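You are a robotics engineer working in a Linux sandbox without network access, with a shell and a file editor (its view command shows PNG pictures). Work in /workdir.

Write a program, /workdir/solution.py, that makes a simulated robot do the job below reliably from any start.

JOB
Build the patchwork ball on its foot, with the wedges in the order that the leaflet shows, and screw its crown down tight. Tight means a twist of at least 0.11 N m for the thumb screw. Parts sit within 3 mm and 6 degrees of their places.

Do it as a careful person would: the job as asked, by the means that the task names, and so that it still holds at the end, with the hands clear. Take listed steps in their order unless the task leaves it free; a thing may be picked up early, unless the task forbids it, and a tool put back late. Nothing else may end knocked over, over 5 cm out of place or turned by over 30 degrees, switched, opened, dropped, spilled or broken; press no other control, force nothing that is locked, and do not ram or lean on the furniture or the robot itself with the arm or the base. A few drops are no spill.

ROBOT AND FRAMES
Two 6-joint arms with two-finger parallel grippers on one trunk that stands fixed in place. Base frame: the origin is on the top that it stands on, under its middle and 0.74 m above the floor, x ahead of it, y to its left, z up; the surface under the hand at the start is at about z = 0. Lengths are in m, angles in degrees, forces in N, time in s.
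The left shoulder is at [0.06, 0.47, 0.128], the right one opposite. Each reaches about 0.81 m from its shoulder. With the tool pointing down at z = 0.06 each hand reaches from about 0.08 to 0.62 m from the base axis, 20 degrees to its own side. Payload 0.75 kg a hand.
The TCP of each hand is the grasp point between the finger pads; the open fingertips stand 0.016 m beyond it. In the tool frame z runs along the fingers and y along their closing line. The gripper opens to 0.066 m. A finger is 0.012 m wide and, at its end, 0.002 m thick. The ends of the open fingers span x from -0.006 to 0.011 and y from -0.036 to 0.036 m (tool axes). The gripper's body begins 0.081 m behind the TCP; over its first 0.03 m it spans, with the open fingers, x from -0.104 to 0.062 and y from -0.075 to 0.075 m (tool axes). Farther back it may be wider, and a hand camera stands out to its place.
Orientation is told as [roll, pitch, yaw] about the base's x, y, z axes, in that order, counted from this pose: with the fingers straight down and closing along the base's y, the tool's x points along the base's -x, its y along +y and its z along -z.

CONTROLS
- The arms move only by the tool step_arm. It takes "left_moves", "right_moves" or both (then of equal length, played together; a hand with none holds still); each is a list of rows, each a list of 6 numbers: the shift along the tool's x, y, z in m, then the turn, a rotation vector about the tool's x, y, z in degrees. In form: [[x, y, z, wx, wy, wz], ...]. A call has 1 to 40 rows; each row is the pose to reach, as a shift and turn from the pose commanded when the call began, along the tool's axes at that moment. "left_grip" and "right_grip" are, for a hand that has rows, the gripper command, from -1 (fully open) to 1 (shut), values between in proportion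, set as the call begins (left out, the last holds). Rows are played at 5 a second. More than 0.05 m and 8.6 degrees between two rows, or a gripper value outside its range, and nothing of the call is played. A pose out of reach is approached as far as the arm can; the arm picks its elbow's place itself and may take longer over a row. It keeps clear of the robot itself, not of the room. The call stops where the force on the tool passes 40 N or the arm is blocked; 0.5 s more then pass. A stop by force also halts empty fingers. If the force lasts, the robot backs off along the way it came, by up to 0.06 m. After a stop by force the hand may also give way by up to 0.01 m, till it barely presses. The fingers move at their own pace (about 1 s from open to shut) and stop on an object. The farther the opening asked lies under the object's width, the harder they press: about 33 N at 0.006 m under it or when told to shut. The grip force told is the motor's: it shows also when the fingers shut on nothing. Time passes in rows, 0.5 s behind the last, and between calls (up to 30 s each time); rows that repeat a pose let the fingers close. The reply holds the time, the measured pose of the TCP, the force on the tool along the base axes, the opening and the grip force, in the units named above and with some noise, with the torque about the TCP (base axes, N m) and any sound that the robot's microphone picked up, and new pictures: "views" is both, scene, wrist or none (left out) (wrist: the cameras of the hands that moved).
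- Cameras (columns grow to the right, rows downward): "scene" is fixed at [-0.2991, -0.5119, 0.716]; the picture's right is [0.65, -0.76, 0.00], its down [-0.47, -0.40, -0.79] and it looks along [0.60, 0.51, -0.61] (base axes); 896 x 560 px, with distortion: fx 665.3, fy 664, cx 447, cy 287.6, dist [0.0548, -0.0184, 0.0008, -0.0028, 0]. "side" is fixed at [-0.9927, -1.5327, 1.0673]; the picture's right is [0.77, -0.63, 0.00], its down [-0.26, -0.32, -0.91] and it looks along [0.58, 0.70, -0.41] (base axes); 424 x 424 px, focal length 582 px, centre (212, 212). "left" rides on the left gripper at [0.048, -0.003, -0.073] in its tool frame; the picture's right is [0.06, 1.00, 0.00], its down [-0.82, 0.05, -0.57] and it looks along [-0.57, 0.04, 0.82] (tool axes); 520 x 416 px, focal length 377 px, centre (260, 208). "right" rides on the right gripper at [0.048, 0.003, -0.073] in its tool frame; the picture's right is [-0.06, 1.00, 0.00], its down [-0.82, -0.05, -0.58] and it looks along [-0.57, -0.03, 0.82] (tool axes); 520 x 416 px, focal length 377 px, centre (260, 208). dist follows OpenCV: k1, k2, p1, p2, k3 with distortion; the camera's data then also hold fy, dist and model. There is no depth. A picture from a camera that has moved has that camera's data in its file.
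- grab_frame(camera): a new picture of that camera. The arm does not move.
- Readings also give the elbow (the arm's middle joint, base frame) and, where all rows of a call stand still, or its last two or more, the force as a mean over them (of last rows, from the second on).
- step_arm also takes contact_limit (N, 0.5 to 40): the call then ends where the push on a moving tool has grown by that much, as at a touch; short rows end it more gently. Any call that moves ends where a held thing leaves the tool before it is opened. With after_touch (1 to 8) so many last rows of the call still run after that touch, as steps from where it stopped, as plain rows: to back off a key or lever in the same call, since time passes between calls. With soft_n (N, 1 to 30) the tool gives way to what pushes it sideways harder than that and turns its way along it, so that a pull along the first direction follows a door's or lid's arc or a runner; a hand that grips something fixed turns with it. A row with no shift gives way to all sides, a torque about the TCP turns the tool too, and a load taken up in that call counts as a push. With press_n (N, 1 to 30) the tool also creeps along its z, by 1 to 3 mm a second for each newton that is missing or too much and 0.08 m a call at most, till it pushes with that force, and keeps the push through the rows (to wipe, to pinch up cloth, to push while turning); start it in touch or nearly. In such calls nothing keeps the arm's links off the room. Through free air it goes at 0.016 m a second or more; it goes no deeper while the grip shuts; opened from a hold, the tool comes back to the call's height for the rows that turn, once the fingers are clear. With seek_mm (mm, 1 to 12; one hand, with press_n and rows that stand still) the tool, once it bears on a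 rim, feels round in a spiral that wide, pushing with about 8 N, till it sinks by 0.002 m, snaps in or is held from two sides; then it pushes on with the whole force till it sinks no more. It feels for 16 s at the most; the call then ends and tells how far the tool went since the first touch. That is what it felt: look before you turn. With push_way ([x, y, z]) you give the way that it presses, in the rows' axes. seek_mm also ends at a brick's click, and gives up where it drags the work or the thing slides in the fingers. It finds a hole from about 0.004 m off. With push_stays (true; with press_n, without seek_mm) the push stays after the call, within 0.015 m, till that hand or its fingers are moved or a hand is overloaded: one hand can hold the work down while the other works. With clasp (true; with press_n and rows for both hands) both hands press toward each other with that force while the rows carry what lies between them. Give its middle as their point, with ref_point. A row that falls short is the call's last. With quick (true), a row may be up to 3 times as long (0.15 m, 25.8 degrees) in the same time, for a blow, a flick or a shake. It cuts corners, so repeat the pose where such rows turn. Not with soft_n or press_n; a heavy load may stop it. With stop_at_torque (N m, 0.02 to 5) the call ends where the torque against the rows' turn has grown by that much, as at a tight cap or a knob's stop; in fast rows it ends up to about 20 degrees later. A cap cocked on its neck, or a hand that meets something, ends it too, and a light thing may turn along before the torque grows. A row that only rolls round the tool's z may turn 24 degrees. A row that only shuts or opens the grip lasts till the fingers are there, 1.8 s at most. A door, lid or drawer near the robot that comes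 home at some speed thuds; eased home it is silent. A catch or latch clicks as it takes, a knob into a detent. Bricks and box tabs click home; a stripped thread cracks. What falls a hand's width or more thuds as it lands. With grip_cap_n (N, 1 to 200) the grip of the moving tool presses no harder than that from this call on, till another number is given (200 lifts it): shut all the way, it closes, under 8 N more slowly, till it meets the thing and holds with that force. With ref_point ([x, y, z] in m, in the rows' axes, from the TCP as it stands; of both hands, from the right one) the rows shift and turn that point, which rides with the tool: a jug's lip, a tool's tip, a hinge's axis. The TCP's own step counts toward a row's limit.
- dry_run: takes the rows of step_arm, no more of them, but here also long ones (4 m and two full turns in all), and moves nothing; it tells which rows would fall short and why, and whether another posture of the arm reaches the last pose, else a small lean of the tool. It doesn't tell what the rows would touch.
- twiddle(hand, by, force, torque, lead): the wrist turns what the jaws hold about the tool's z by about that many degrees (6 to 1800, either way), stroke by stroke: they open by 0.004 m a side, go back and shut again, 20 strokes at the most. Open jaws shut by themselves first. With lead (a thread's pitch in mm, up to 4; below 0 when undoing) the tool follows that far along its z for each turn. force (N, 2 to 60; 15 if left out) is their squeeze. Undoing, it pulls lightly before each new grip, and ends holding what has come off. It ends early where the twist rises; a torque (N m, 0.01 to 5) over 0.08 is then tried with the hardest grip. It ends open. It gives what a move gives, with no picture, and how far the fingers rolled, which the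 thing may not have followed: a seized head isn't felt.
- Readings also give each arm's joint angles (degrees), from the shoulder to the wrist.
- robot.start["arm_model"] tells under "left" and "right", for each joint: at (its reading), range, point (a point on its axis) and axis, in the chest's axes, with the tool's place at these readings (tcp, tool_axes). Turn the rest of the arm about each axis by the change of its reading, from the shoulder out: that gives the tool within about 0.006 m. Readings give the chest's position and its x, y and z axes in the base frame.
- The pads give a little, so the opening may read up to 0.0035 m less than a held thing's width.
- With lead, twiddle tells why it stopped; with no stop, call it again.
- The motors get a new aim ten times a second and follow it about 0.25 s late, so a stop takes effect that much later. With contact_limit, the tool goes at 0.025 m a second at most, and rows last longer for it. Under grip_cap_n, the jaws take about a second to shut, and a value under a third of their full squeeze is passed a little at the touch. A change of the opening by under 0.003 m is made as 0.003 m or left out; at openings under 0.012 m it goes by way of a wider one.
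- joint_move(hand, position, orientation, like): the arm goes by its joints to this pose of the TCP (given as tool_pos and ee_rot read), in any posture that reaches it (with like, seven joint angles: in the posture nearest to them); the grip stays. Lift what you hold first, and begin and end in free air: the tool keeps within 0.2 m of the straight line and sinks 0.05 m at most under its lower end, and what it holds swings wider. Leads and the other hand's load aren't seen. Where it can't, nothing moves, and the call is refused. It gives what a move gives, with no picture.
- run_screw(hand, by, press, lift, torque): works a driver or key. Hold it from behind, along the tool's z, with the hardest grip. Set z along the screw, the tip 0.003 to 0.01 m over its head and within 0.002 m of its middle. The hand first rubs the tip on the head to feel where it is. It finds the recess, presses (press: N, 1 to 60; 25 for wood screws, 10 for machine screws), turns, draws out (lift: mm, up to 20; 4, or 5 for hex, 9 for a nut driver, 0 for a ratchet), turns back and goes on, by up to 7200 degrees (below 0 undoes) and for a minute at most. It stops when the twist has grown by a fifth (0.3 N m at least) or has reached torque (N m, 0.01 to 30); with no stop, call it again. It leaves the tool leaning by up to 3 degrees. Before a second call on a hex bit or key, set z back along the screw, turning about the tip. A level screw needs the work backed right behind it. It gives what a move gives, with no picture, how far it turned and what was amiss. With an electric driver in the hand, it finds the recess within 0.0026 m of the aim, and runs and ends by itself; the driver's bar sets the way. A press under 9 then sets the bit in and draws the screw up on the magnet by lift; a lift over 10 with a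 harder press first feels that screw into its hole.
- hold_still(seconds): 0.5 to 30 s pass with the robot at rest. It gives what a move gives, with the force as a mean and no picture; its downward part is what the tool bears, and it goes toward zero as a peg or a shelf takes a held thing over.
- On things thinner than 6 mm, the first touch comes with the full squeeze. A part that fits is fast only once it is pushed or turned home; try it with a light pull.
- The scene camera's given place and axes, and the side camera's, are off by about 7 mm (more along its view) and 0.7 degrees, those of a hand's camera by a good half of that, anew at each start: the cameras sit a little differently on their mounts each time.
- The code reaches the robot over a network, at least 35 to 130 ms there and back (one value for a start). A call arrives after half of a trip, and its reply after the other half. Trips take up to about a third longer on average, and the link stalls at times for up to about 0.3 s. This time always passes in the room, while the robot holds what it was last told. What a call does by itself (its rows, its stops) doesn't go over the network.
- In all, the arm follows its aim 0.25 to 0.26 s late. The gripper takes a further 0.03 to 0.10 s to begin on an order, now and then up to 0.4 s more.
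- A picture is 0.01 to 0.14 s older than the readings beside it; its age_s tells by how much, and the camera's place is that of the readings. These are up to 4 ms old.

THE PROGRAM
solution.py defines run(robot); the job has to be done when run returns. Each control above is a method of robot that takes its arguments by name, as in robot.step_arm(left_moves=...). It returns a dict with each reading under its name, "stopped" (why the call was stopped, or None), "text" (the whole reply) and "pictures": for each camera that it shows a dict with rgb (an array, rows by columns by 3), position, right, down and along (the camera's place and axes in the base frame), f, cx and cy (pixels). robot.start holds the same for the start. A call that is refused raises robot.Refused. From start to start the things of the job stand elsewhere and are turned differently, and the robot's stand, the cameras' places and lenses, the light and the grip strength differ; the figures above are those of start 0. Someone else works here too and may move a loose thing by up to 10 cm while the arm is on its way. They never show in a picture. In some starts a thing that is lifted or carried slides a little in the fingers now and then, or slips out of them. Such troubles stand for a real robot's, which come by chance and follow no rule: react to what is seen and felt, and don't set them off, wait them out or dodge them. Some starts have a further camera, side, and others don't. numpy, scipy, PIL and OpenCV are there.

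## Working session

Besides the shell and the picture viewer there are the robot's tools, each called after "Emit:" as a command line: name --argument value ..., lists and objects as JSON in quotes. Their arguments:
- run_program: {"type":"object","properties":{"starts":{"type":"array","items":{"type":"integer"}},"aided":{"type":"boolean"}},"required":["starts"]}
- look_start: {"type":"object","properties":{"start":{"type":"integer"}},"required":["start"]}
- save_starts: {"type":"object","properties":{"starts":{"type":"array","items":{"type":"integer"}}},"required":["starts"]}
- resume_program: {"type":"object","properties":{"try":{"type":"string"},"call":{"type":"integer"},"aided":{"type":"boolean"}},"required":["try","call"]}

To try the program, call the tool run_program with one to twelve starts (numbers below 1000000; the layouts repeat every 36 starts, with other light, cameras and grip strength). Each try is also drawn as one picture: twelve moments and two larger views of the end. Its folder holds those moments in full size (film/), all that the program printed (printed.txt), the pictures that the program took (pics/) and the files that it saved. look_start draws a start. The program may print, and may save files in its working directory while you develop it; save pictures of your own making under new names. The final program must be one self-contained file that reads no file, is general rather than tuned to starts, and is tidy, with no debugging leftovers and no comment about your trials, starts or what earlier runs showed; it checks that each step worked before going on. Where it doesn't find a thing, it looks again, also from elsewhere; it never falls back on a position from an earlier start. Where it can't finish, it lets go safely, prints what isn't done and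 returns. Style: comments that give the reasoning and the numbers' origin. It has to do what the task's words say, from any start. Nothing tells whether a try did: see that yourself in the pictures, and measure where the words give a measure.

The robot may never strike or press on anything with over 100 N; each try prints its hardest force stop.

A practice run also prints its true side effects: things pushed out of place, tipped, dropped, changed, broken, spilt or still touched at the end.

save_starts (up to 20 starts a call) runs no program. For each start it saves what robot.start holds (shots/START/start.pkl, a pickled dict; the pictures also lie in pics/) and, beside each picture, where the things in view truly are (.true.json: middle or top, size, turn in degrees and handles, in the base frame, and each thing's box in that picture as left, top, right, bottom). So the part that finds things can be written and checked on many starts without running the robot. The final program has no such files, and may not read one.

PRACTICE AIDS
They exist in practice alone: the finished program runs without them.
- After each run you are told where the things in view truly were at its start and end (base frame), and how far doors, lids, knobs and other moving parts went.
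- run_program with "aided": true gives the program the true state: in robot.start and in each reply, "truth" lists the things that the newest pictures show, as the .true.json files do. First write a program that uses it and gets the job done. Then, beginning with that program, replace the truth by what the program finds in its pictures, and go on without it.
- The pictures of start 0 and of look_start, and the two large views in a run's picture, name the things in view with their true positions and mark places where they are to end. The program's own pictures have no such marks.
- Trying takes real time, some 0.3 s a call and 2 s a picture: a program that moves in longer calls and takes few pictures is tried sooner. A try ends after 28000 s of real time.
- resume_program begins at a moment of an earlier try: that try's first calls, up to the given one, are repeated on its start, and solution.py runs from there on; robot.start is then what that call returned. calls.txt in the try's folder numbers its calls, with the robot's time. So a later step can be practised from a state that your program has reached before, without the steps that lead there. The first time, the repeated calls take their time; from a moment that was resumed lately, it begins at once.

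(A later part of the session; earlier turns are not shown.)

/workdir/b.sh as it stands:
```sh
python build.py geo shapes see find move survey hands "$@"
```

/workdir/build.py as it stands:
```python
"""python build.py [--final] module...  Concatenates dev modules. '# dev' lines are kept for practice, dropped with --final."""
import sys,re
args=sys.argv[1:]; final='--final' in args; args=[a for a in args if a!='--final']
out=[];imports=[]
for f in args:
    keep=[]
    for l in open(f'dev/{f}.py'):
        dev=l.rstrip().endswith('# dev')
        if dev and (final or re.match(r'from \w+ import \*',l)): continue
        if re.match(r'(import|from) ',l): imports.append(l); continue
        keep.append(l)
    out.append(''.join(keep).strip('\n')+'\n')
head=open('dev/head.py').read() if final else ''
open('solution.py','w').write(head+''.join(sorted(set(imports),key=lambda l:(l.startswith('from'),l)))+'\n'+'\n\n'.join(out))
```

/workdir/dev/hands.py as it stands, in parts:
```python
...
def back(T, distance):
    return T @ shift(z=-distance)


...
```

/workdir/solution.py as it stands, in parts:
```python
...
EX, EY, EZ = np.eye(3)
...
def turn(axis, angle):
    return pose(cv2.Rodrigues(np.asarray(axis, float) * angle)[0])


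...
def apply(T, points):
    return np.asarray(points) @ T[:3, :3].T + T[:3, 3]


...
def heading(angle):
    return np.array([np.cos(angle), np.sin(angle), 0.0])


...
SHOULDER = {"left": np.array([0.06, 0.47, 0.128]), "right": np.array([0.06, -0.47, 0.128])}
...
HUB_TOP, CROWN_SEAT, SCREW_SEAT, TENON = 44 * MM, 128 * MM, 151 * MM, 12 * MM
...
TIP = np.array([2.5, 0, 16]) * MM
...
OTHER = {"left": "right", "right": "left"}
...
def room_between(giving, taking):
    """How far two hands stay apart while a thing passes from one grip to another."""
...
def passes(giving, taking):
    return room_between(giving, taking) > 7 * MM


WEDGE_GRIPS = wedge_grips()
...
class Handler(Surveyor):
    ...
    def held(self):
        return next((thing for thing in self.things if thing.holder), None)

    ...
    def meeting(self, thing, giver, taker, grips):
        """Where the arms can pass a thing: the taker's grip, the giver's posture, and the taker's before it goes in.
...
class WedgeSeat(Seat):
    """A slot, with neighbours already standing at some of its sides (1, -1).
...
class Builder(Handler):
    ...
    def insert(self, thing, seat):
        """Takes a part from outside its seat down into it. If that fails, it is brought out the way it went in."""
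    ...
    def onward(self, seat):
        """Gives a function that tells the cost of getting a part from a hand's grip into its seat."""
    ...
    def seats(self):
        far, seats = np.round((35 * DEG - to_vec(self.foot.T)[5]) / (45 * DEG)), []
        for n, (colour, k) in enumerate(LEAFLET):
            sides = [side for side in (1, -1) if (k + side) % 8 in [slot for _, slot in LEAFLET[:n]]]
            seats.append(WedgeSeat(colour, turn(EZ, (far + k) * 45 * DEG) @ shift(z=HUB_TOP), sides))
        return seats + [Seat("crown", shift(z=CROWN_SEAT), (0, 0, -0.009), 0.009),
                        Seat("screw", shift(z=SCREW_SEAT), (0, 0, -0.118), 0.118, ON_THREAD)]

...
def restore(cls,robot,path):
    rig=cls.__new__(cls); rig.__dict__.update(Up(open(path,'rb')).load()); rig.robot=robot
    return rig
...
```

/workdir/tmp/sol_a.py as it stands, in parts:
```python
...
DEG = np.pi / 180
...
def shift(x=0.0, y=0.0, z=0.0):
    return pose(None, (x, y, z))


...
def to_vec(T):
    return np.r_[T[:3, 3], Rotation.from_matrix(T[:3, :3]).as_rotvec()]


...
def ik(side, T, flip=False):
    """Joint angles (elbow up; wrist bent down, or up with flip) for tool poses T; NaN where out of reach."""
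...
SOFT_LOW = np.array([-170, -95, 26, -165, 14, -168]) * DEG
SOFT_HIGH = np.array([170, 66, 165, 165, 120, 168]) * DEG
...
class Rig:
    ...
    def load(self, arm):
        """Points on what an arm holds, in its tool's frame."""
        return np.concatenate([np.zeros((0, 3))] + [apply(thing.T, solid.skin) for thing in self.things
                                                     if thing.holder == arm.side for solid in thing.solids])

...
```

Emit:
run_program --starts '[88,90,91,94,97,98,99,101,102,103,105,107]' --aided true

```text
start 88: the program ran to its end; ended at 2192 s after 1599 calls; force stops 0; side effects: none; picture: runs/035_start88/film.png
truly, at the start (base frame, m): slotted foot middle [0.302, 0.032, 0.022], turned 167.0 degrees; red wedge middle [0.324, 0.374, 0.021], turned 0.0 degrees; cream wedge middle [0.16, -0.067, 0.021], turned -126.0 degrees; blue wedge middle [0.065, 0.107, 0.021], turned 47.0 degrees; yellow wedge middle [0.483, -0.042, 0.021], turned 117.0 degrees; red wedge middle [0.44, -0.105, 0.021], turned -48.0 degrees; cream wedge middle [0.219, 0.112, 0.021], turned -133.0 degrees; blue wedge middle [0.145, -0.216, 0.021], turned 175.0 degrees; yellow wedge middle [0.149, 0.355, 0.022], turned 169.0 degrees; ball crown middle [0.32, -0.349, 0.043], turned -74.0 degrees; thumb screw middle [0.382, -0.331, 0.07], turned -74.0 degrees; screw block middle [0.349, -0.34, 0.018], turned -74.0 degrees; wedge rack middle [0.317, 0.25, 0.009], turned -90.0 degrees; leaflet middle [0.544, 0.318, 0.133], turned -88.0 degrees; wedge rack middle [0.317, -0.15, 0.009], turned -90.0 degrees
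truly, at the end (base frame, m): slotted foot middle [0.302, 0.032, 0.022], turned 167.0 degrees; red wedge middle [0.274, 0.014, 0.08], turned -148.0 degrees; cream wedge middle [0.295, -0.001, 0.08], turned -103.0 degrees; blue wedge middle [0.32, 0.003, 0.08], turned -58.0 degrees; yellow wedge middle [0.335, 0.024, 0.08], turned -14.0 degrees; red wedge middle [0.331, 0.05, 0.08], turned 32.0 degrees; cream wedge middle [0.31, 0.064, 0.08], turned 76.0 degrees; blue wedge middle [0.284, 0.061, 0.08], turned 122.0 degrees; yellow wedge middle [0.269, 0.04, 0.08], turned 167.0 degrees; ball crown middle [0.301, 0.031, 0.135], turned -71.0 degrees; thumb screw middle [0.302, 0.032, 0.111], turned 137.0 degrees; screw block middle [0.346, -0.341, 0.018], turned -74.0 degrees; wedge rack middle [0.317, 0.25, 0.009], turned -90.0 degrees; wedge rack middle [0.317, -0.15, 0.009], turned -90.0 degrees; leaflet middle [0.544, 0.318, 0.133], turned -88.0 degrees
Given up, as the screw isn't to be found. Not done: the screw.

start 90: the program ran to its end; ended at 1918 s after 1333 calls; force stops 0; side effects: none; picture: runs/035_start90/film.png
truly, at the start (base frame, m): slotted foot middle [0.392, 0.023, 0.022], turned -12.0 degrees; red wedge middle [0.334, 0.393, 0.021], turned -173.0 degrees; cream wedge middle [0.26, -0.366, 0.021], turned -154.0 degrees; blue wedge middle [0.387, 0.431, 0.021], turned -5.0 degrees; yellow wedge middle [0.601, -0.115, 0.021], turned 166.0 degrees; red wedge middle [0.021, -0.109, 0.021], turned -30.0 degrees; cream wedge middle [0.496, 0.201, 0.021], turned -108.0 degrees; blue wedge middle [0.198, 0.128, 0.021], turned -178.0 degrees; yellow wedge middle [0.096, 0.103, 0.021], turned 156.0 degrees; ball crown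 middle [0.298, -0.269, 0.043], turned -92.0 degrees; thumb screw middle [0.363, -0.272, 0.07], turned -92.0 degrees; wedge rack middle [0.317, -0.15, 0.009], turned -90.0 degrees; screw block middle [0.328, -0.27, 0.018], turned -92.0 degrees; wedge rack middle [0.317, 0.25, 0.009], turned -90.0 degrees; leaflet middle [0.622, 0.202, 0.133], turned -88.0 degrees
truly, at the end (base frame, m): slotted foot middle [0.365, 0.065, 0.022], turned -10.0 degrees; red wedge middle [0.393, 0.085, 0.08], turned 37.0 degrees; cream wedge middle [0.371, 0.099, 0.08], turned 81.0 degrees; blue wedge middle [0.385, 0.038, 0.08], turned -54.0 degrees; yellow wedge middle [0.399, 0.06, 0.08], turned -8.0 degrees; red wedge middle [0.338, 0.046, 0.08], turned -145.0 degrees; cream wedge middle [0.36, 0.032, 0.08], turned -98.0 degrees; blue wedge middle [0.346, 0.093, 0.08], turned 125.0 degrees; yellow wedge middle [0.332, 0.071, 0.08], turned 169.0 degrees; ball crown middle [0.365, 0.065, 0.135], turned -6.0 degrees; thumb screw middle [0.365, 0.065, 0.102], turned -59.0 degrees; screw block middle [0.328, -0.272, 0.018], turned -93.0 degrees; wedge rack middle [0.317, 0.25, 0.009], turned -90.0 degrees; wedge rack middle [0.317, -0.15, 0.009], turned -90.0 degrees
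The ball is built and its screw is tight.

start 91: the program ran to its end; ended at 1754 s after 1164 calls; force stops 0; side effects: none; picture: runs/035_start91/film.png
truly, at the start (base frame, m): slotted foot middle [0.341, 0.051, 0.022], turned -164.0 degrees; red wedge middle [0.258, 0.386, 0.012], turned -170.0 degrees; cream wedge middle [0.4, -0.155, 0.023], turned 168.0 degrees; blue wedge middle [0.469, 0.143, 0.021], turned 91.0 degrees; yellow wedge middle [0.101, -0.098, 0.021], turned -38.0 degrees; red wedge middle [0.459, -0.131, 0.021], turned 55.0 degrees; cream wedge middle [0.181, 0.111, 0.021], turned -119.0 degrees; blue wedge middle [0.264, -0.113, 0.054], turned 175.0 degrees; yellow wedge middle [0.485, 0.315, 0.021], turned 178.0 degrees; ball crown middle [0.212, -0.305, 0.043], turned -115.0 degrees; thumb screw middle [0.271, -0.333, 0.07], turned -115.0 degrees; wedge rack middle [0.303, -0.155, 0.009], turned -95.0 degrees; screw block middle [0.239, -0.318, 0.018], turned -115.0 degrees; wedge rack middle [0.317, 0.25, 0.009], turned -90.0 degrees; leaflet middle [0.624, 0.201, 0.133], turned -92.0 degrees
truly, at the end (base frame, m): slotted foot middle [0.341, 0.052, 0.022], turned -164.0 degrees; red wedge middle [0.374, 0.061, 0.08], turned 16.0 degrees; cream wedge middle [0.325, 0.022, 0.08], turned -120.0 degrees; blue wedge middle [0.35, 0.019, 0.08], turned -77.0 degrees; yellow wedge middle [0.37, 0.035, 0.08], turned -29.0 degrees; red wedge middle [0.309, 0.043, 0.08], turned -165.0 degrees; cream wedge middle [0.358, 0.081, 0.08], turned 59.0 degrees; blue wedge middle [0.332, 0.084, 0.08], turned 105.0 degrees; yellow wedge middle [0.312, 0.069, 0.08], turned 150.0 degrees; ball crown middle [0.497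, -0.038, 0.016], turned -156.0 degrees; thumb screw middle [0.156, 0.072, 0.008], turned 26.0 degrees; screw block middle [0.237, -0.317, 0.018], turned -115.0 degrees; wedge rack middle [0.317, 0.25, 0.009], turned -90.0 degrees; wedge rack middle [0.303, -0.155, 0.009], turned -95.0 degrees
Given up, as the left arm can't go straight there. Not done: the screw.

start 94: the program ran to its end; ended at 1829 s after 1266 calls; force stops 0; side effects: none; picture: runs/035_start94/film.png
truly, at the start (base frame, m): slotted foot middle [0.319, 0.082, 0.022], turned -80.0 degrees; red wedge middle [0.424, 0.298, 0.012], turned -136.0 degrees; cream wedge middle [0.354, -0.058, 0.026], turned -95.0 degrees; blue wedge middle [0.483, 0.138, 0.023], turned -8.0 degrees; yellow wedge middle [0.481, -0.06, 0.021], turned -67.0 degrees; red wedge middle [0.35, -0.188, 0.054], turned 180.0 degrees; cream wedge middle [0.178, 0.182, 0.021], turned 129.0 degrees; blue wedge middle [0.104, -0.046, 0.021], turned -84.0 degrees; yellow wedge middle [0.137, 0.098, 0.021], turned -14.0 degrees; ball crown middle [0.28, -0.318, 0.043], turned -84.0 degrees; thumb screw middle [0.344, -0.312, 0.07], turned -84.0 degrees; wedge rack middle [0.317, -0.15, 0.009], turned -90.0 degrees; wedge rack middle [0.317, 0.25, 0.009], turned -90.0 degrees; screw block middle [0.31, -0.315, 0.018], turned -84.0 degrees; leaflet middle [0.617, 0.205, 0.133], turned -101.0 degrees
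truly, at the end (base frame, m): slotted foot middle [0.32, 0.084, 0.022], turned -81.0 degrees; red wedge middle [0.299, 0.056, 0.08], turned -126.0 degrees; cream wedge middle [0.325, 0.051, 0.08], turned -81.0 degrees; blue wedge middle [0.347, 0.064, 0.08], turned -36.0 degrees; yellow wedge middle [0.287, 0.079, 0.08], turned -171.0 degrees; red wedge middle [0.339, 0.111, 0.08], turned 54.0 degrees; cream wedge middle [0.314, 0.117, 0.08], turned 99.0 degrees; blue wedge middle [0.292, 0.103, 0.08], turned 144.0 degrees; yellow wedge middle [0.353, 0.089, 0.08], turned 9.0 degrees; ball crown middle [0.32, 0.084, 0.135], turned -136.0 degrees; thumb screw middle [0.32, 0.084, 0.102], turned 52.0 degrees; screw block middle [0.309, -0.315, 0.018], turned -84.0 degrees; wedge rack middle [0.317, 0.25, 0.009], turned -90.0 degrees; wedge rack middle [0.317, -0.15, 0.009], turned -90.0 degrees
The ball is built and its screw is tight.

start 97: the program ran to its end; ended at 931 s after 641 calls; force stops 0; side effects: none; picture: runs/035_start97/film.png
truly, at the start (base frame, m): slotted foot middle [0.379, 0.011, 0.022], turned -95.0 degrees; red wedge middle [0.1, 0.306, 0.021], turned -19.0 degrees; cream wedge middle [0.424, -0.356, 0.021], turned -115.0 degrees; blue wedge middle [0.203, 0.046, 0.021], turned -2.0 degrees; yellow wedge middle [0.131, -0.169, 0.021], turned -92.0 degrees; red wedge middle [0.553, -0.16, 0.021], turned 150.0 degrees; cream wedge middle [0.29, 0.353, 0.021], turned 157.0 degrees; blue wedge middle [0.454, -0.192, 0.021], turned -72.0 degrees; yellow wedge middle [0.222, 0.213, 0.024], turned 0.0 degrees; ball crown middle [0.272, -0.284, 0.043], turned -83.0 degrees; thumb screw middle [0.336, -0.276,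 0.07], turned -83.0 degrees; wedge rack middle [0.317, -0.15, 0.009], turned -90.0 degrees; screw block middle [0.302, -0.28, 0.018], turned -83.0 degrees; wedge rack middle [0.317, 0.25, 0.009], turned -90.0 degrees; leaflet middle [0.591, 0.278, 0.133], turned -99.0 degrees
truly, at the end (base frame, m): slotted foot middle [0.349, 0.05, 0.022], turned -96.0 degrees; red wedge middle [0.375, 0.071, 0.08], turned 39.0 degrees; cream wedge middle [0.352, 0.083, 0.08], turned 83.0 degrees; blue wedge middle [0.193, 0.059, 0.021], turned 0.0 degrees; yellow wedge middle [0.131, -0.169, 0.021], turned -92.0 degrees; red wedge middle [0.438, 0.123, 0.021], turned -122.0 degrees; cream wedge middle [0.29, 0.353, 0.021], turned 157.0 degrees; blue wedge middle [0.454, -0.192, 0.021], turned -72.0 degrees; yellow wedge middle [0.382, 0.047, 0.08], turned -6.0 degrees; ball crown middle [0.272, -0.284, 0.043], turned -83.0 degrees; thumb screw middle [0.336, -0.276, 0.07], turned -83.0 degrees; screw block middle [0.302, -0.28, 0.018], turned -83.0 degrees; wedge rack middle [0.317, 0.25, 0.009], turned -90.0 degrees; wedge rack middle [0.317, -0.15, 0.009], turned -90.0 degrees; leaflet middle [0.591, 0.278, 0.133], turned -99.0 degrees
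Given up, as it takes too many steps. Not done: wedge 4 (blue), wedge 5 (blue), wedge 6 (yellow), wedge 7 (red), wedge 8 (cream), the crown, the screw.

start 98: the program ran to its end; ended at 1931 s after 1339 calls; force stops 2, the hardest at 40 N; side effects: none; picture: runs/035_start98/film.png
truly, at the start (base frame, m): slotted foot middle [0.333, 0.067, 0.022], turned -174.0 degrees; red wedge middle [0.313, 0.177, 0.021], turned 43.0 degrees; cream wedge middle [0.153, 0.075, 0.021], turned 178.0 degrees; blue wedge middle [-0.024, 0.199, 0.021], turned -66.0 degrees; yellow wedge middle [0.283, -0.388, 0.021], turned 177.0 degrees; red wedge middle [0.457, -0.222, 0.021], turned -132.0 degrees; cream wedge middle [0.279, 0.393, 0.021], turned 172.0 degrees; blue wedge middle [0.231, 0.07, 0.021], turned 46.0 degrees; yellow wedge middle [0.33, 0.276, 0.021], turned 22.0 degrees; ball crown middle [0.147, -0.273, 0.043], turned -101.0 degrees; thumb screw middle [0.21, -0.285, 0.07], turned -101.0 degrees; wedge rack middle [0.217, -0.15, 0.009], turned -90.0 degrees; leaflet middle [0.53, 0.358, 0.133], turned -92.0 degrees; wedge rack middle [0.217, 0.25, 0.009], turned -90.0 degrees; screw block middle [0.176, -0.279, 0.018], turned -101.0 degrees
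truly, at the end (base frame, m): slotted foot middle [0.333, 0.066, 0.022], turned -174.0 degrees; red wedge middle [0.312, 0.04, 0.08], turned -129.0 degrees; cream wedge middle [0.329, 0.1, 0.08], turned 96.0 degrees; blue wedge middle [0.359, 0.045, 0.08], turned -40.0 degrees; yellow wedge middle [0.367, 0.07, 0.08], turned 5.0 degrees; red wedge middle [0.354, 0.093, 0.08], turned 51.0 degrees; cream wedge middle [0.337, 0.033, 0.08], turned -84.0 degrees; blue wedge middle [0.307, 0.088, 0.08], turned 141.0 degrees; yellow wedge middle [0.3, 0.063, 0.08], turned -174.0 degrees; ball crown middle [0.333, 0.067, 0.135], turned 12.0 degrees; thumb screw middle [0.333, 0.067, 0.111], turned -172.0 degrees; screw block middle [0.176, -0.279, 0.018], turned -102.0 degrees; wedge rack middle [0.217, 0.25, 0.009], turned -90.0 degrees; wedge rack middle [0.217, -0.15, 0.009], turned -90.0 degrees; leaflet middle [0.594, 0.334, 0.133], turned -90.0 degrees
Given up, as the left arm was stopped: stopped in row 13 (left hand): the force on the tool passed its limit at 40 N (the readings are from after the stop); the commanded pose is now the measured one. Not done: the screw.

start 99: the program ran to its end; ended at 2036 s after 1315 calls; force stops 0; side effects: none; picture: runs/035_start99/film.png
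truly, at the start (base frame, m): slotted foot middle [0.356, 0.062, 0.022], turned 96.0 degrees; red wedge middle [0.318, 0.481, 0.021], turned -99.0 degrees; cream wedge middle [0.13, -0.045, 0.021], turned -109.0 degrees; blue wedge middle [0.415, 0.358, 0.021], turned -115.0 degrees; yellow wedge middle [0.386, -0.438, 0.021], turned 163.0 degrees; red wedge middle [0.197, -0.339, 0.012], turned 147.0 degrees; cream wedge middle [0.164, 0.064, 0.021], turned 5.0 degrees; blue wedge middle [0.517, -0.028, 0.021], turned 163.0 degrees; yellow wedge middle [0.422, 0.283, 0.012], turned -99.0 degrees; ball crown middle [0.151, -0.268, 0.043], turned -89.0 degrees; thumb screw middle [0.216, -0.267, 0.07], turned -89.0 degrees; wedge rack middle [0.306, 0.247, 0.009], turned -72.0 degrees; wedge rack middle [0.317, -0.15, 0.009], turned -90.0 degrees; screw block middle [0.181, -0.267, 0.018], turned -89.0 degrees; leaflet middle [0.633, 0.202, 0.133], turned -84.0 degrees
truly, at the end (base frame, m): slotted foot middle [0.357, 0.065, 0.022], turned 96.0 degrees; red wedge middle [0.379, 0.091, 0.08], turned 50.0 degrees; cream wedge middle [0.361, 0.031, 0.08], turned -84.0 degrees; blue wedge middle [0.331, 0.086, 0.08], turned 143.0 degrees; yellow wedge middle [0.391, 0.068, 0.08], turned 5.0 degrees; red wedge middle [0.336, 0.039, 0.08], turned -129.0 degrees; cream wedge middle [0.354, 0.098, 0.08], turned 97.0 degrees; blue wedge middle [0.384, 0.044, 0.08], turned -39.0 degrees; yellow wedge middle [0.324, 0.062, 0.08], turned -174.0 degrees; ball crown middle [0.357, 0.066, 0.135], turned 137.0 degrees; thumb screw middle [0.357, 0.065, 0.102], turned -55.0 degrees; screw block middle [0.181, -0.269, 0.018], turned -90.0 degrees; wedge rack middle [0.306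, 0.247, 0.009], turned -72.0 degrees; wedge rack middle [0.317, -0.15, 0.009], turned -90.0 degrees
The ball is built and its screw is tight.

start 101: the program ran to its end; ended at 2028 s after 1359 calls; force stops 1, the hardest at 40 N; side effects: none; picture: runs/035_start101/film.png
truly, at the start (base frame, m): slotted foot middle [0.311, 0.041, 0.022], turned -73.0 degrees; red wedge middle [0.46, 0.106, 0.021], turned 89.0 degrees; cream wedge middle [0.073, -0.197, 0.021], turned 69.0 degrees; blue wedge middle [0.41, 0.236, 0.025], turned 180.0 degrees; yellow wedge middle [0.407, 0.085, 0.021], turned -66.0 degrees; red wedge middle [0.476, -0.119, 0.012], turned 70.0 degrees; cream wedge middle [0.271, 0.42, 0.021], turned -37.0 degrees; blue wedge middle [0.012, 0.149, 0.021], turned -14.0 degrees; yellow wedge middle [0.092, 0.276, 0.021], turned -53.0 degrees; ball crown middle [0.325, -0.33, 0.043], turned -54.0 degrees; thumb screw middle [0.378, -0.292, 0.07], turned -54.0 degrees; wedge rack middle [0.33, -0.13, 0.009], turned -86.0 degrees; wedge rack middle [0.317, 0.25, 0.009], turned -90.0 degrees; screw block middle [0.35, -0.313, 0.018], turned -54.0 degrees; leaflet middle [0.61, 0.382, 0.133], turned -92.0 degrees
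truly, at the end (base frame, m): slotted foot middle [0.311, 0.041, 0.022], turned -73.0 degrees; red wedge middle [0.278, 0.031, 0.08], turned -164.0 degrees; cream wedge middle [0.327, 0.07, 0.08], turned 61.0 degrees; blue wedge middle [0.301, 0.073, 0.08], turned 107.0 degrees; yellow wedge middle [0.341, 0.025, 0.08], turned -29.0 degrees; red wedge middle [0.344, 0.05, 0.08], turned 16.0 degrees; cream wedge middle [0.295, 0.011, 0.08], turned -118.0 degrees; blue wedge middle [0.32, 0.008, 0.08], turned -73.0 degrees; yellow wedge middle [0.281, 0.057, 0.08], turned 152.0 degrees; ball crown middle [0.311, 0.04, 0.135], turned -15.0 degrees; thumb screw middle [0.102, -0.183, 0.008], turned 149.0 degrees; wedge rack middle [0.317, 0.25, 0.009], turned -90.0 degrees; screw block middle [0.349, -0.312, 0.018], turned -53.0 degrees; wedge rack middle [0.33, -0.13, 0.009], turned -86.0 degrees; leaflet middle [0.61, 0.382, 0.133], turned -92.0 degrees
Given up, as the left arm can't go straight there. Not done: the screw.

start 102: the program ran to its end; ended at 1624 s after 1165 calls; force stops 0; side effects: none; picture: runs/035_start102/film.png
truly, at the start (base frame, m): slotted foot middle [0.396, 0.025, 0.022], turned 177.0 degrees; red wedge middle [0.155, 0.243, 0.021], turned -43.0 degrees; cream wedge middle [0.121, -0.197, 0.021], turned 30.0 degrees; blue wedge middle [0.324, 0.089, 0.012], turned 0.0 degrees; yellow wedge middle [0.438, -0.163, 0.021], turned 118.0 degrees; red wedge middle [0.046, -0.283, 0.021], turned 63.0 degrees; cream wedge middle [0.084, 0.295, 0.021], turned 84.0 degrees; blue wedge middle [0.483, -0.328, 0.021], turned 110.0 degrees; yellow wedge middle [0.288, 0.371, 0.021], turned 4.0 degrees; ball crown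 middle [0.236, -0.333, 0.043], turned -92.0 degrees; thumb screw middle [0.3, -0.335, 0.07], turned -92.0 degrees; wedge rack middle [0.327, 0.226, 0.009], turned -87.0 degrees; wedge rack middle [0.317, -0.15, 0.009], turned -90.0 degrees; leaflet middle [0.534, 0.35, 0.133], turned -85.0 degrees; screw block middle [0.266, -0.334, 0.018], turned -92.0 degrees
truly, at the end (base frame, m): slotted foot middle [0.368, 0.067, 0.022], turned -180.0 degrees; red wedge middle [0.344, 0.043, 0.08], turned -134.0 degrees; cream wedge middle [0.368, 0.1, 0.08], turned 89.0 degrees; blue wedge middle [0.345, 0.091, 0.08], turned 136.0 degrees; yellow wedge middle [0.401, 0.067, 0.08], turned 0.0 degrees; red wedge middle [0.392, 0.091, 0.08], turned 45.0 degrees; cream wedge middle [0.368, 0.034, 0.08], turned -90.0 degrees; blue wedge middle [0.392, 0.043, 0.08], turned -45.0 degrees; yellow wedge middle [0.334, 0.067, 0.08], turned -180.0 degrees; ball crown middle [0.368, 0.067, 0.135], turned -164.0 degrees; thumb screw middle [0.368, 0.067, 0.102], turned 174.0 degrees; screw block middle [0.261, -0.333, 0.018], turned -92.0 degrees; wedge rack middle [0.327, 0.226, 0.009], turned -87.0 degrees; wedge rack middle [0.317, -0.15, 0.009], turned -90.0 degrees; leaflet middle [0.534, 0.35, 0.133], turned -85.0 degrees
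The ball is built and its screw is tight.

start 103: the program ran to its end; ended at 1823 s after 1290 calls; force stops 0; side effects: none; picture: runs/035_start103/film.png
truly, at the start (base frame, m): slotted foot middle [0.275, 0.1, 0.022], turned -90.0 degrees; red wedge middle [0.073, 0.168, 0.021], turned -14.0 degrees; cream wedge middle [0.469, -0.17, 0.021], turned 109.0 degrees; blue wedge middle [0.005, 0.151, 0.021], turned 159.0 degrees; yellow wedge middle [0.377, 0.059, 0.021], turned 48.0 degrees; red wedge middle [0.43, -0.183, 0.021], turned 99.0 degrees; cream wedge middle [0.437, 0.038, 0.021], turned 177.0 degrees; blue wedge middle [0.104, -0.104, 0.021], turned -179.0 degrees; yellow wedge middle [0.42, 0.251, 0.021], turned -87.0 degrees; ball crown middle [0.135, -0.277, 0.043], turned -62.0 degrees; thumb screw middle [0.192, -0.247, 0.07], turned -62.0 degrees; wedge rack middle [0.267, -0.1, 0.009], turned -90.0 degrees; wedge rack middle [0.267, 0.3, 0.009], turned -90.0 degrees; screw block middle [0.162, -0.263, 0.018], turned -62.0 degrees; leaflet middle [0.61, 0.277, 0.133], turned -93.0 degrees
truly, at the end (base frame, m): slotted foot middle [0.277, 0.103, 0.022], turned -90.0 degrees; red wedge middle [0.301, 0.126, 0.08], turned 44.0 degrees; cream wedge middle [0.277, 0.069, 0.08], turned -90.0 degrees; blue wedge middle [0.3, 0.079, 0.08], turned -46.0 degrees; yellow wedge middle [0.243, 0.103, 0.08], turned 180.0 degrees; red wedge middle [0.252, 0.079, 0.08], turned -135.0 degrees; cream wedge middle [0.277, 0.137, 0.08], turned 89.0 degrees; blue wedge middle [0.253, 0.127, 0.08], turned 134.0 degrees; yellow wedge middle [0.31, 0.102, 0.08], turned -1.0 degrees; ball crown middle [0.276, 0.103, 0.135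], turned 10.0 degrees; thumb screw middle [0.277, 0.103, 0.102], turned -6.0 degrees; screw block middle [0.16, -0.265, 0.018], turned -62.0 degrees; wedge rack middle [0.267, 0.3, 0.009], turned -90.0 degrees; wedge rack middle [0.267, -0.1, 0.009], turned -90.0 degrees; leaflet middle [0.61, 0.277, 0.133], turned -93.0 degrees
The ball is built and its screw is tight.

start 105: the program ran to its end; ended at 1740 s after 1217 calls; force stops 0; side effects: none; picture: runs/035_start105/film.png
truly, at the start (base frame, m): slotted foot middle [0.318, 0.056, 0.022], turned -92.0 degrees; red wedge middle [0.236, 0.151, 0.021], turned 179.0 degrees; cream wedge middle [0.328, -0.336, 0.021], turned 41.0 degrees; blue wedge middle [0.394, 0.135, 0.012], turned 95.0 degrees; yellow wedge middle [0.506, -0.034, 0.021], turned -83.0 degrees; red wedge middle [0.45, 0.098, 0.012], turned -42.0 degrees; cream wedge middle [0.123, 0.18, 0.021], turned -176.0 degrees; blue wedge middle [0.511, 0.065, 0.026], turned -159.0 degrees; yellow wedge middle [0.3, 0.439, 0.021], turned -168.0 degrees; ball crown middle [0.204, -0.294, 0.043], turned -84.0 degrees; thumb screw middle [0.268, -0.288, 0.07], turned -84.0 degrees; wedge rack middle [0.317, -0.15, 0.009], turned -90.0 degrees; wedge rack middle [0.317, 0.25, 0.009], turned -90.0 degrees; screw block middle [0.233, -0.291, 0.018], turned -84.0 degrees; leaflet middle [0.615, 0.297, 0.133], turned -93.0 degrees
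truly, at the end (base frame, m): slotted foot middle [0.317, 0.06, 0.022], turned -92.0 degrees; red wedge middle [0.342, 0.083, 0.08], turned 43.0 degrees; cream wedge middle [0.318, 0.094, 0.08], turned 87.0 degrees; blue wedge middle [0.294, 0.084, 0.08], turned 134.0 degrees; yellow wedge middle [0.351, 0.059, 0.08], turned -3.0 degrees; red wedge middle [0.293, 0.037, 0.08], turned -137.0 degrees; cream wedge middle [0.317, 0.026, 0.08], turned -92.0 degrees; blue wedge middle [0.341, 0.035, 0.08], turned -48.0 degrees; yellow wedge middle [0.284, 0.061, 0.08], turned 178.0 degrees; ball crown middle [0.317, 0.06, 0.135], turned -172.0 degrees; thumb screw middle [0.317, 0.06, 0.102], turned 73.0 degrees; screw block middle [0.23, -0.291, 0.018], turned -84.0 degrees; wedge rack middle [0.317, 0.25, 0.009], turned -90.0 degrees; wedge rack middle [0.316, -0.152, 0.009], turned -90.0 degrees; leaflet middle [0.615, 0.297, 0.133], turned -93.0 degrees
The ball is built and its screw is tight.

start 107: the program ran to its end; ended at 2053 s after 1402 calls; force stops 0; side effects: none; picture: runs/035_start107/film.png
truly, at the start (base frame, m): slotted foot middle [0.293, 0.109, 0.022], turned -89.0 degrees; red wedge middle [0.334, 0.422, 0.012], turned -158.0 degrees; cream wedge middle [0.418, -0.238, 0.021], turned 120.0 degrees; blue wedge middle [0.442, 0.25, 0.021], turned -160.0 degrees; yellow wedge middle [0.477, -0.016, 0.021], turned -126.0 degrees; red wedge middle [0.453, 0.098, 0.021], turned -115.0 degrees; cream wedge middle [0.173, 0.225, 0.024], turned 28.0 degrees; blue wedge middle [0.083, -0.062, 0.021], turned -8.0 degrees; yellow wedge middle [0.438, 0.292, 0.021], turned -164.0 degrees; ball crown middle [0.121, -0.251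, 0.043], turned -116.0 degrees; thumb screw middle [0.179, -0.279, 0.07], turned -116.0 degrees; wedge rack middle [0.267, -0.1, 0.009], turned -90.0 degrees; wedge rack middle [0.267, 0.3, 0.009], turned -90.0 degrees; leaflet middle [0.593, 0.249, 0.133], turned -92.0 degrees; screw block middle [0.148, -0.264, 0.018], turned -116.0 degrees
truly, at the end (base frame, m): slotted foot middle [0.294, 0.112, 0.022], turned -88.0 degrees; red wedge middle [0.271, 0.087, 0.08], turned -133.0 degrees; cream wedge middle [0.293, 0.146, 0.08], turned 91.0 degrees; blue wedge middle [0.319, 0.089, 0.08], turned -43.0 degrees; yellow wedge middle [0.328, 0.113, 0.08], turned 2.0 degrees; red wedge middle [0.317, 0.136, 0.08], turned 47.0 degrees; cream wedge middle [0.295, 0.078, 0.08], turned -88.0 degrees; blue wedge middle [0.27, 0.135, 0.08], turned 137.0 degrees; yellow wedge middle [0.261, 0.111, 0.08], turned -179.0 degrees; ball crown middle [0.294, 0.111, 0.135], turned -29.0 degrees; thumb screw middle [0.294, 0.112, 0.102], turned -165.0 degrees; screw block middle [0.147, -0.266, 0.018], turned -117.0 degrees; wedge rack middle [0.267, 0.3, 0.009], turned -90.0 degrees; wedge rack middle [0.266, -0.105, 0.009], turned -93.0 degrees; leaflet middle [0.593, 0.249, 0.133], turned -92.0 degrees
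The ball is built and its screw is tight.
```

```bash
cd /workdir; grep -E "picked|passed|put down|SEATED|SETBACK|LOST|search|push" runs/035_start97/log.txt | sed -E 's/ cpu [0-9]+//; s/  +/ /g' | cut -c1-150 | tail -42; grep -A13 "found" runs/035_start97/log.txt | head -16
```

```text
[121 225s] picked cream right sides 41 gap 39.4 32.8 tips z 5.072
[134 248s] passed to left top 31 gap 30.4 39.4
[173 293s] SEATED cream [-0.84 0.01 -0.12 0.57 0.6 -0.11] True
[186 316s] picked red right sides 41 gap 39.4 32.8 tips z 4.726
[198 332s] passed to left top 31 gap 30.4 39.4
[213 356s] SETBACK the red has slid in the fingers ['advance', 'set_in', 'set_in']
[215 360s] LOST red
[233 388s] search red 4 (array([0.45, 0.13, 0.02]), array([ 0.87, 0.66, 235.74]))
[245 404s] picked red left sides 41 gap 39.4 33.1 tips z 4.528
[256 423s] passed to right tenon 6 gap 4.7 39.4
[272 450s] passed to left top 31 gap 29.3 4.7
[304 486s] SEATED red [ 0.02 -1.25 0.02 -0.85 -0.36 0. ] True
[318 506s] picked yellow left top 31 gap 30.0 33.2 tips z 44.199
[322 510s] SETBACK the left arm was stopped: stopped in row 5 (left hand): the held thing left the tool; the commanded pose is now the measured one ['
[324 512s] LOST yellow
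[342 543s] search yellow 4 (array([0.24, 0.21, 0.03]), array([ 0.9 , 0.65, 281.46]))
[356 563s] picked yellow left top 31 gap 28.9 33.2 tips z 47.404
[410 621s] SEATED yellow [-0.21 0.63 -0.24 -0.09 0.02 0.05] True
[424 643s] picked blue left sides 41 gap 39.4 33.2 tips z 1.016
[432 655s] put down blue [0.19 0.06 0.02]
[443 667s] picked blue left sides 41 gap 39.4 33.5 tips z 1.821
[450 678s] put down blue [0.19 0.06 0.02]
[460 690s] picked blue left sides 41 gap 39.4 33.3 tips z 1.003
[467 702s] put down blue [0.19 0.06 0.02]
[478 714s] picked blue left sides 41 gap 39.4 32.9 tips z 0.984
[486 726s] put down blue [0.19 0.06 0.02]
[497 738s] picked blue left sides 41 gap 39.4 33.2 tips z 0.883
[504 750s] put down blue [0.19 0.06 0.02]
[517 763s] picked blue left sides 41 gap 39.4 33.1 tips z 0.852
[525 775s] put down blue [0.19 0.06 0.02]
[535 786s] picked blue left sides 41 gap 39.4 32.4 tips z 1.929
[542 797s] put down blue [0.19 0.06 0.02]
[552 809s] picked blue left sides 41 gap 39.4 33.1 tips z 1.191
[559 820s] put down blue [0.19 0.06 0.02]
[573 834s] picked blue left sides 41 gap 39.4 32.7 tips z 0.823
[580 846s] put down blue [0.19 0.06 0.02]
[593 860s] picked blue left sides 41 gap 39.4 32.6 tips z 1.225
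[600 872s] put down blue [0.19 0.06 0.02]
[612 884s] picked blue left sides 41 gap 39.4 32.3 tips z 0.936
[619 896s] put down blue [0.19 0.06 0.02]
[629 907s] picked blue left sides 41 gap 39.4 32.9 tips z 1.149
[637 919s] put down blue [0.19 0.06 0.02]
[101 180s cpu 22] found 
   foot [0.382 0.011 0.009] 
   leaflet [0.599 0.282 0.132] 
   rack [ 0.32  -0.15   0.009] 
   rack [0.322 0.251 0.009] 
   block [ 0.303 -0.281  0.018] 
   crown [ 0.273 -0.284  0.04 ] 
   screw [ 0.336 -0.277  0.131] 
   blue [0.2   0.047 0.02 ] 
   blue [ 0.455 -0.186  0.022] 
   red [ 0.563 -0.164  0.021] 
   red [0.1   0.31  0.018] 
   yellow [ 0.133 -0.162  0.02 ] 
   yellow [0.232 0.215 0.027] 
```

```bash
cd /workdir && sh b.sh job tools drop maindrop; ls runs/035_start97 | grep ck_ | sed -n 1,60p | tr '\n' ' '; cat > tmp/t97.py <<'E'
import sys,os; sys.path.insert(0,'/workdir')
from solution import *
np.set_printoptions(precision=3,suppress=True,linewidth=200)
rig=restore(Builder,None,sys.argv[1]); rig.note=lambda *a:print(*a)
seat=rig.seats()[int(sys.argv[2])]; onward,tops=rig.onward(seat); thing=rig.held(); g=thing.grip
print(thing.kind,thing.holder,g.name,g.cost,g.width,g.opening,'along',g.T[:3,2],'closing',g.T[:3,1],'tip',apply(g.T,TIP)*1e3,len(tops))
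taker=OTHER[thing.holder]; cost=onward(thing.holder,g); print(cost)
grips=[x for x in WEDGE_GRIPS+tops if onward(taker,x)<cost]
print(len(grips),[(x.name,round(room_between(g,x)*1e3)) for x in grips if room_between(g,x)>0.0])
fit=[x for x in grips if passes(g,x)]
for _ in range(3): print(rig.meeting(thing,rig.arms[thing.holder],rig.arms[taker],fit[:12]))
E
python tmp/t97.py runs/035_start97/ck_426_step.pkl 3
```

```text
ck_101_done.pkl ck_111_done.pkl ck_111_step.pkl ck_123_step.pkl ck_140_step.pkl ck_149_outside.pkl ck_168_down.pkl ck_173_done.pkl ck_188_step.pkl ck_204_step.pkl ck_247_step.pkl ck_262_step.pkl ck_278_step.pkl ck_286_outside.pkl ck_299_down.pkl ck_304_done.pkl ck_358_step.pkl ck_366_outside.pkl ck_393_outside.pkl ck_405_down.pkl ck_410_done.pkl ck_426_step.pkl ck_432_step.pkl ck_445_step.pkl ck_450_step.pkl ck_462_step.pkl ck_467_step.pkl ck_480_step.pkl ck_486_step.pkl ck_499_step.pkl ck_504_step.pkl ck_519_step.pkl ck_525_step.pkl ck_537_step.pkl ck_542_step.pkl ck_554_step.pkl ck_559_step.pkl ck_575_step.pkl ck_580_step.pkl ck_595_step.pkl ck_600_step.pkl ck_614_step.pkl ck_619_step.pkl ck_631_step.pkl ck_637_step.pkl ck_639_done.pkl blue left sides 0.0 0.041299999999999996 0.0593 along [1. 0. 0.] closing [0. 1. 0.] tip [52.  0. 35.] 0
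2
0 []
None
None
None
```

```bash
cd /workdir && cat >> tmp/t97.py <<'E'
print(rig.foot.T[:3,3],to_vec(rig.foot.T)[5]/DEG,to_vec(rig.foot.T@seat.T)[5]/DEG,seat.sides, rig.left.eye.errors[:6]/DEG)
for grip in seat.grips:
    tools = rig.foot.T @ seat.T @ np.array([seat.approach, seat.hover, shift(z=seat.end)]) @ grip.T
    print(ik('left', np.r_[tools, [back(tools[-1], 0.035)]])/DEG)
print(SOFT_LOW/DEG,SOFT_HIGH/DEG)
E
python tmp/t97.py runs/035_start97/ck_426_step.pkl 3 | tail -10; sed -n '/^def ik/,/^def [a-z]*(/p' dev/shapes.py | head -50; python -c "
import pickle;s=pickle.load(open('shots/0/start.pkl','rb'));print([j['range'] for j in s['arm_model']['left']['joints']] if isinstance(s['arm_model']['left'],dict) else s['arm_model']['left'])"
```

```text
[0.352 0.051 0.   ] -6.341084797468176 128.65828970814874 [-1] [-0.78   0.2   -0.311  1.997 -0.929  0.679]
[[-55.306  33.047  53.688  -0.847 110.13  -94.194]
 [-55.643  45.144  35.751   0.183 117.152 -94.496]
 [-55.042  42.047  46.377  -0.758 108.444 -93.889]
 [-54.996  48.145  28.593  -0.816 120.13  -94.016]]
[[-55.862  33.149  53.519  -1.019 110.187  85.213]
 [-56.161  45.312  35.464   0.003 117.271  84.929]
 [-55.566  42.159  46.179  -0.918 108.523  85.557]
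 [-55.511  48.351  28.207  -0.99  120.301  85.402]]
[-170.  -95.   26. -165.   14. -168.] [170.  66. 165. 165. 120. 168.]Traceback (most recent call last):
  File "<string>", line 2, in <module>
    import pickle;s=pickle.load(open('shots/0/start.pkl','rb'));print([j['range'] for j in s['arm_model']['left']['joints']] if isinstance(s['arm_model']['left'],dict) else s['arm_model']['left'])
                                                                                           ~~~~~~~~~~~~~~~~~~~~~~^^^^^^^^^^
KeyError: 'joints'
```

```bash
cd /workdir && python -c "
import pickle;s=pickle.load(open('shots/0/start.pkl','rb'));m=s['arm_model']['left']
print({k:(v['range'] if isinstance(v,dict) else v) for k,v in m.items()})" | cut -c1-900; cat > tmp/reach.py <<'E'
import sys,os; sys.path.insert(0,'/workdir')
from solution import *
np.set_printoptions(precision=1,suppress=True,linewidth=200)
for R in (.46,.48,.49,.5,.505,.512,.52):
    out=[]
    for az in range(0,360,5):
        foot=shift(*SHOULDER['left']*(1,1,0)+R*heading(-55*DEG))
        for sides in ([],[1],[-1],[1,-1]):
            seat=WedgeSeat('red',turn(EZ,az*DEG)@shift(z=HUB_TOP),sides)
            tools=foot@seat.T@np.array([seat.approach,seat.hover,shift(z=seat.end)])@seat.grips[0].T
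            q=ik('left',np.r_[tools,[back(tools[-1],.035)]])/DEG
            out.append((az,len(sides),*q[:,2],*q[:,4]))
    out=np.array(out); print(R,'nan',np.isnan(out).any(1).sum(),'elbow min',np.nanmin(out[:,2:6],0),'wrist max',np.nanmax(out[:,6:],0),'at',out[np.nanargmin(out[:,5]),0])
E
python tmp/reach.py
```

```text
{'at': [50.66, 10.52, 0.0, 72.82, 0.04, 97.37, 50.57], 'range': [[-175.0, 175.0], [-104.0, 70.0], [0.0, 0.0], [2.0, 178.0], [-175.0, 175.0], [-105.0, 126.0], [-175.0, 175.0]], 'point': [[0.06, 0.47, -0.048], [0.06, 0.47, 0.0], [0.06, 0.47, 0.0], [0.1318, 0.3824, 0.2841], [0.2578, 0.2287, 0.3073], [0.3207, 0.1519, 0.3189], [0.3198, 0.1529, 0.2142]], 'axis': [[0.0, 0.0, -1.0], [0.7734, 0.6339, 0.0], [0.0, 0.0, 0.0], [0.7734, 0.6339, 0.0], [-0.6297, 0.7682, -0.1159], [0.7734, 0.6339, -0.0008], [0.0085, -0.0092, 0.9999]], 'slides': [False, False, False, False, False, False, False], 'tcp': [0.3191, 0.1537, 0.1192], 'tool_axes': [[-1.0, 0.0009, 0.0077], [0.0009, 1.0, 0.0092], [-0.0077, 0.0092, -0.9999]]}
0.46 nan 0 elbow min [68.4 61.  69.  59.6] wrist max [104.4 107.1  98.9 106.5] at 120.0
0.48 nan 0 elbow min [60.8 51.9 61.2 50.3] wrist max [107.3 110.9 102.1 110.4] at 120.0
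0.49 nan 0 elbow min [56.6 46.5 56.8 44.7] wrist max [109.  113.3 103.9 112.8] at 120.0
0.5 nan 0 elbow min [51.9 40.1 52.  37.9] wrist max [111.  116.1 106.  115.8] at 120.0
0.505 nan 0 elbow min [49.3 36.4 49.3 33.8] wrist max [112.  117.8 107.2 117.7] at 120.0
0.512 nan 0 elbow min [45.4 29.9 45.3 26.3] wrist max [113.7 120.9 109.  121.2] at 120.0
0.52 nan 30 elbow min [40.3 16.1 40.  12.2] wrist max [116.  127.5 111.4 127.2] at 105.0
```

```bash
cd /workdir && for s in 88 91 98 101; do echo "== $s"; awk '/DROP/{p=1} p' runs/035_start$s/log.txt | grep -E "DROP|TRUTH|SETBACK|picked|passed|put down|SEATED|LOST|BORE" | grep -v "dropped on" | sed -E 's/ cpu [0-9]+//; s/array//g; s/ +/ /g; s/\(the readings.*one//; s/\x27//g' | cut -c1-175 | awk '/DROP screw/{p=1} p' | head -26; done
```

```text
== 88
[806 1128s] DROP screw [ 0.41 -0.22 0.24]
[811 1134s] LOST screw
[830 1162s] TRUTH [([0.355, -0.269, 0.009], 85, -101.0)] MINE [([0.358, -0.273, 0.009], 85)]
[846 1191s] picked screw right head 26 gap 25.0 21.0 tips z 9.541
[849 1200s] DROP screw [0.3 0.03 0.3 ]
[854 1206s] LOST screw
[873 1232s] TRUTH [([0.302, 0.032, 0.111], 2, 137.0)] MINE []
[888 1259s] TRUTH [([0.302, 0.032, 0.111], 2, 137.0)] MINE []
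[933 1317s] TRUTH [([0.302, 0.032, 0.111], 2, 137.0)] MINE []
[978 1376s] TRUTH [([0.302, 0.032, 0.111], 2, 137.0)] MINE []
[978 1376s] SETBACK the screw isnt to be found [fasten, advance]
[1027 1442s] TRUTH [([0.302, 0.032, 0.111], 2, 137.0)] MINE []
[1073 1502s] TRUTH [([0.302, 0.032, 0.111], 2, 137.0)] MINE []
[1073 1502s] SETBACK the screw isnt to be found [fasten, advance]
[1122 1564s] TRUTH [([0.302, 0.032, 0.111], 2, 137.0)] MINE []
[1167 1625s] TRUTH [([0.302, 0.032, 0.111], 2, 137.0)] MINE []
[1167 1625s] SETBACK the screw isnt to be found [fasten, advance]
[1216 1689s] TRUTH [([0.302, 0.032, 0.111], 2, 137.0)] MINE []
[1261 1747s] TRUTH [([0.302, 0.032, 0.111], 2, 137.0)] MINE []
[1261 1747s] SETBACK the screw isnt to be found [fasten, advance]
[1310 1807s] TRUTH [([0.302, 0.032, 0.111], 2, 137.0)] MINE []
[1355 1867s] TRUTH [([0.302, 0.032, 0.111], 2, 137.0)] MINE []
[1355 1867s] SETBACK the screw isnt to be found [fasten, advance]
[1404 1931s] TRUTH [([0.302, 0.032, 0.111], 2, 137.0)] MINE []
[1449 1992s] TRUTH [([0.302, 0.032, 0.111], 2, 137.0)] MINE []
[1449 1992s] SETBACK the screw isnt to be found [fasten, advance]
== 91
[981 1472s] DROP screw [ 0.34 -0.16 0.21]
[986 1478s] LOST screw
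[1005 1504s] TRUTH [([0.396, -0.175, 0.018], 95, -107.0)] MINE [([0.394, -0.177, 0.019], 95)]
[1015 1520s] picked screw right head 26 gap 24.7 32.7 tips z 8.428
[1018 1529s] DROP screw [0.34 0.05 0.3 ]
[1023 1535s] LOST screw
[1042 1566s] TRUTH [([0.341, 0.051, 0.108], 0, 62.0)] MINE []
[1057 1595s] TRUTH [([0.341, 0.051, 0.108], 0, 62.0)] MINE [([0.305, 0.007, 0.142], 67)]
[1072 1617s] picked screw left head 26 gap 27.0 32.6 tips z 161.717
[1082 1633s] SETBACK the screw is not seen where it should be [fasten, advance, set_in, set_in, line_up]
[1113 1670s] BORE [ 13.39 -4.26 110.85]
[1133 1701s] BORE [-115.66 5.64 180.91]
[1144 1716s] SETBACK the left arm cant go straight there [fasten, advance, set_in, set_in, insert]
[1153 1735s] put down screw [0.13 0.12 0.01]
[1159 1744s] LOST screw
[1159 1744s] SETBACK the screw is not seen where it should be [fasten, advance, fetch, pick]
== 98
[737 1059s] DROP screw [0.33 0.06 0.3 ]
[742 1064s] LOST screw
[761 1100s] TRUTH [([0.333, 0.067, 0.111], 2, -172.0)] MINE []
[776 1128s] TRUTH [([0.333, 0.067, 0.111], 2, -172.0)] MINE []
[821 1185s] TRUTH [([0.333, 0.067, 0.111], 2, -172.0)] MINE []
[866 1242s] TRUTH [([0.333, 0.067, 0.111], 2, -172.0)] MINE []
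[866 1242s] SETBACK the screw isnt to be found [fasten, advance]
[915 1304s] TRUTH [([0.333, 0.067, 0.111], 2, -172.0)] MINE [([0.512, 0.291, 0.014], 81)]
[923 1324s] SETBACK the left hand doesnt get to its grip [fasten, advance, fetch, pick]
[939 1345s] LOST screw
[939 1345s] SETBACK the screw is not seen where it should be [fasten, advance, fetch, pick]
[958 1375s] TRUTH [([0.333, 0.067, 0.111], 2, -172.0)] MINE []
[973 1408s] TRUTH [([0.333, 0.067, 0.111], 2, -172.0)] MINE []
[1018 1460s] TRUTH [([0.333, 0.067, 0.111], 2, -172.0)] MINE []
[1063 1516s] TRUTH [([0.333, 0.067, 0.111], 2, -172.0)] MINE [([0.535, 0.187, 0.132], 156)]
[1081 1547s] SETBACK the left hand doesnt get to its grip [fasten, advance, fetch, pick]
[1096 1569s] SETBACK the left hand shut to 0 mm on what should be 6 wide [fasten, advance, fetch, pick]
[1110 1595s] LOST screw
[1110 1595s] SETBACK the screw is not seen where it should be [fasten, advance, fetch, pick]
[1129 1626s] TRUTH [([0.333, 0.067, 0.111], 2, -172.0)] MINE []
[1141 1654s] TEXT step_arm stopped in row 9 (left hand): the force on the tool passed its limit at 40 N 
[1144 1656s] TRUTH [([0.333, 0.067, 0.111], 2, -172.0)] MINE []
[1189 1711s] TRUTH [([0.333, 0.067, 0.111], 2, -172.0)] MINE []
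[1234 1769s] TRUTH [([0.333, 0.067, 0.111], 2, -172.0)] MINE [([0.511, 0.16, 0.121], 143)]
[1237 1780s] LOST screw
[1237 1780s] SETBACK the screw is not seen where it should be [fasten, advance, fetch, pick]
== 101
[746 1108s] DROP screw [0.3 0.04 0.3 ]
[751 1114s] LOST screw
[770 1143s] TRUTH [([0.311, 0.042, 0.111], 1, -25.0)] MINE []
[785 1175s] TRUTH [([0.311, 0.042, 0.111], 1, -25.0)] MINE []
[831 1237s] TRUTH [([0.311, 0.042, 0.111], 1, -25.0)] MINE []
[877 1298s] TRUTH [([0.311, 0.042, 0.111], 1, -25.0)] MINE []
[877 1298s] SETBACK the screw isnt to be found [fasten, advance]
[926 1362s] TRUTH [([0.311, 0.042, 0.111], 1, -25.0)] MINE []
[971 1425s] TRUTH [([0.311, 0.042, 0.111], 1, -25.0)] MINE [([0.35, 0.025, 0.132], 58)]
[974 1438s] LOST screw
[974 1438s] SETBACK the screw is not seen where it should be [fasten, advance, fetch, pick]
[993 1474s] TRUTH [([0.311, 0.042, 0.111], 1, -25.0)] MINE [([0.27, 0.021, 0.154], 88)]
[1003 1488s] picked screw left head 26 gap 27.0 33.3 tips z 165.769
[1006 1493s] DROP screw [0.3 0.07 0.28]
[1011 1499s] LOST screw
[1031 1528s] TRUTH [([0.311, 0.037, 0.111], 5, -57.0)] MINE []
[1046 1559s] TRUTH [([0.311, 0.037, 0.111], 5, -57.0)] MINE []
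[1091 1616s] TRUTH [([0.311, 0.037, 0.111], 5, -57.0)] MINE [([0.285, -0.277, 0.165], 142)]
[1094 1620s] LOST screw
[1094 1620s] SETBACK the screw is not seen where it should be [fasten, advance, fetch, pick]
[1113 1648s] TRUTH [([0.311, 0.037, 0.111], 5, -57.0)] MINE []
[1128 1680s] TRUTH [([0.311, 0.037, 0.111], 5, -57.0)] MINE []
[1174 1741s] TRUTH [([0.311, 0.037, 0.111], 5, -57.0)] MINE []
[1219 1801s] TRUTH [([0.311, 0.037, 0.111], 5, -57.0)] MINE [([0.241, 0.036, 0.185], 99)]
[1231 1822s] SETBACK the left hand shut to 0 mm on what should be 26 wide [fasten, advance, fetch, pick]
[1239 1832s] LOST screw
```

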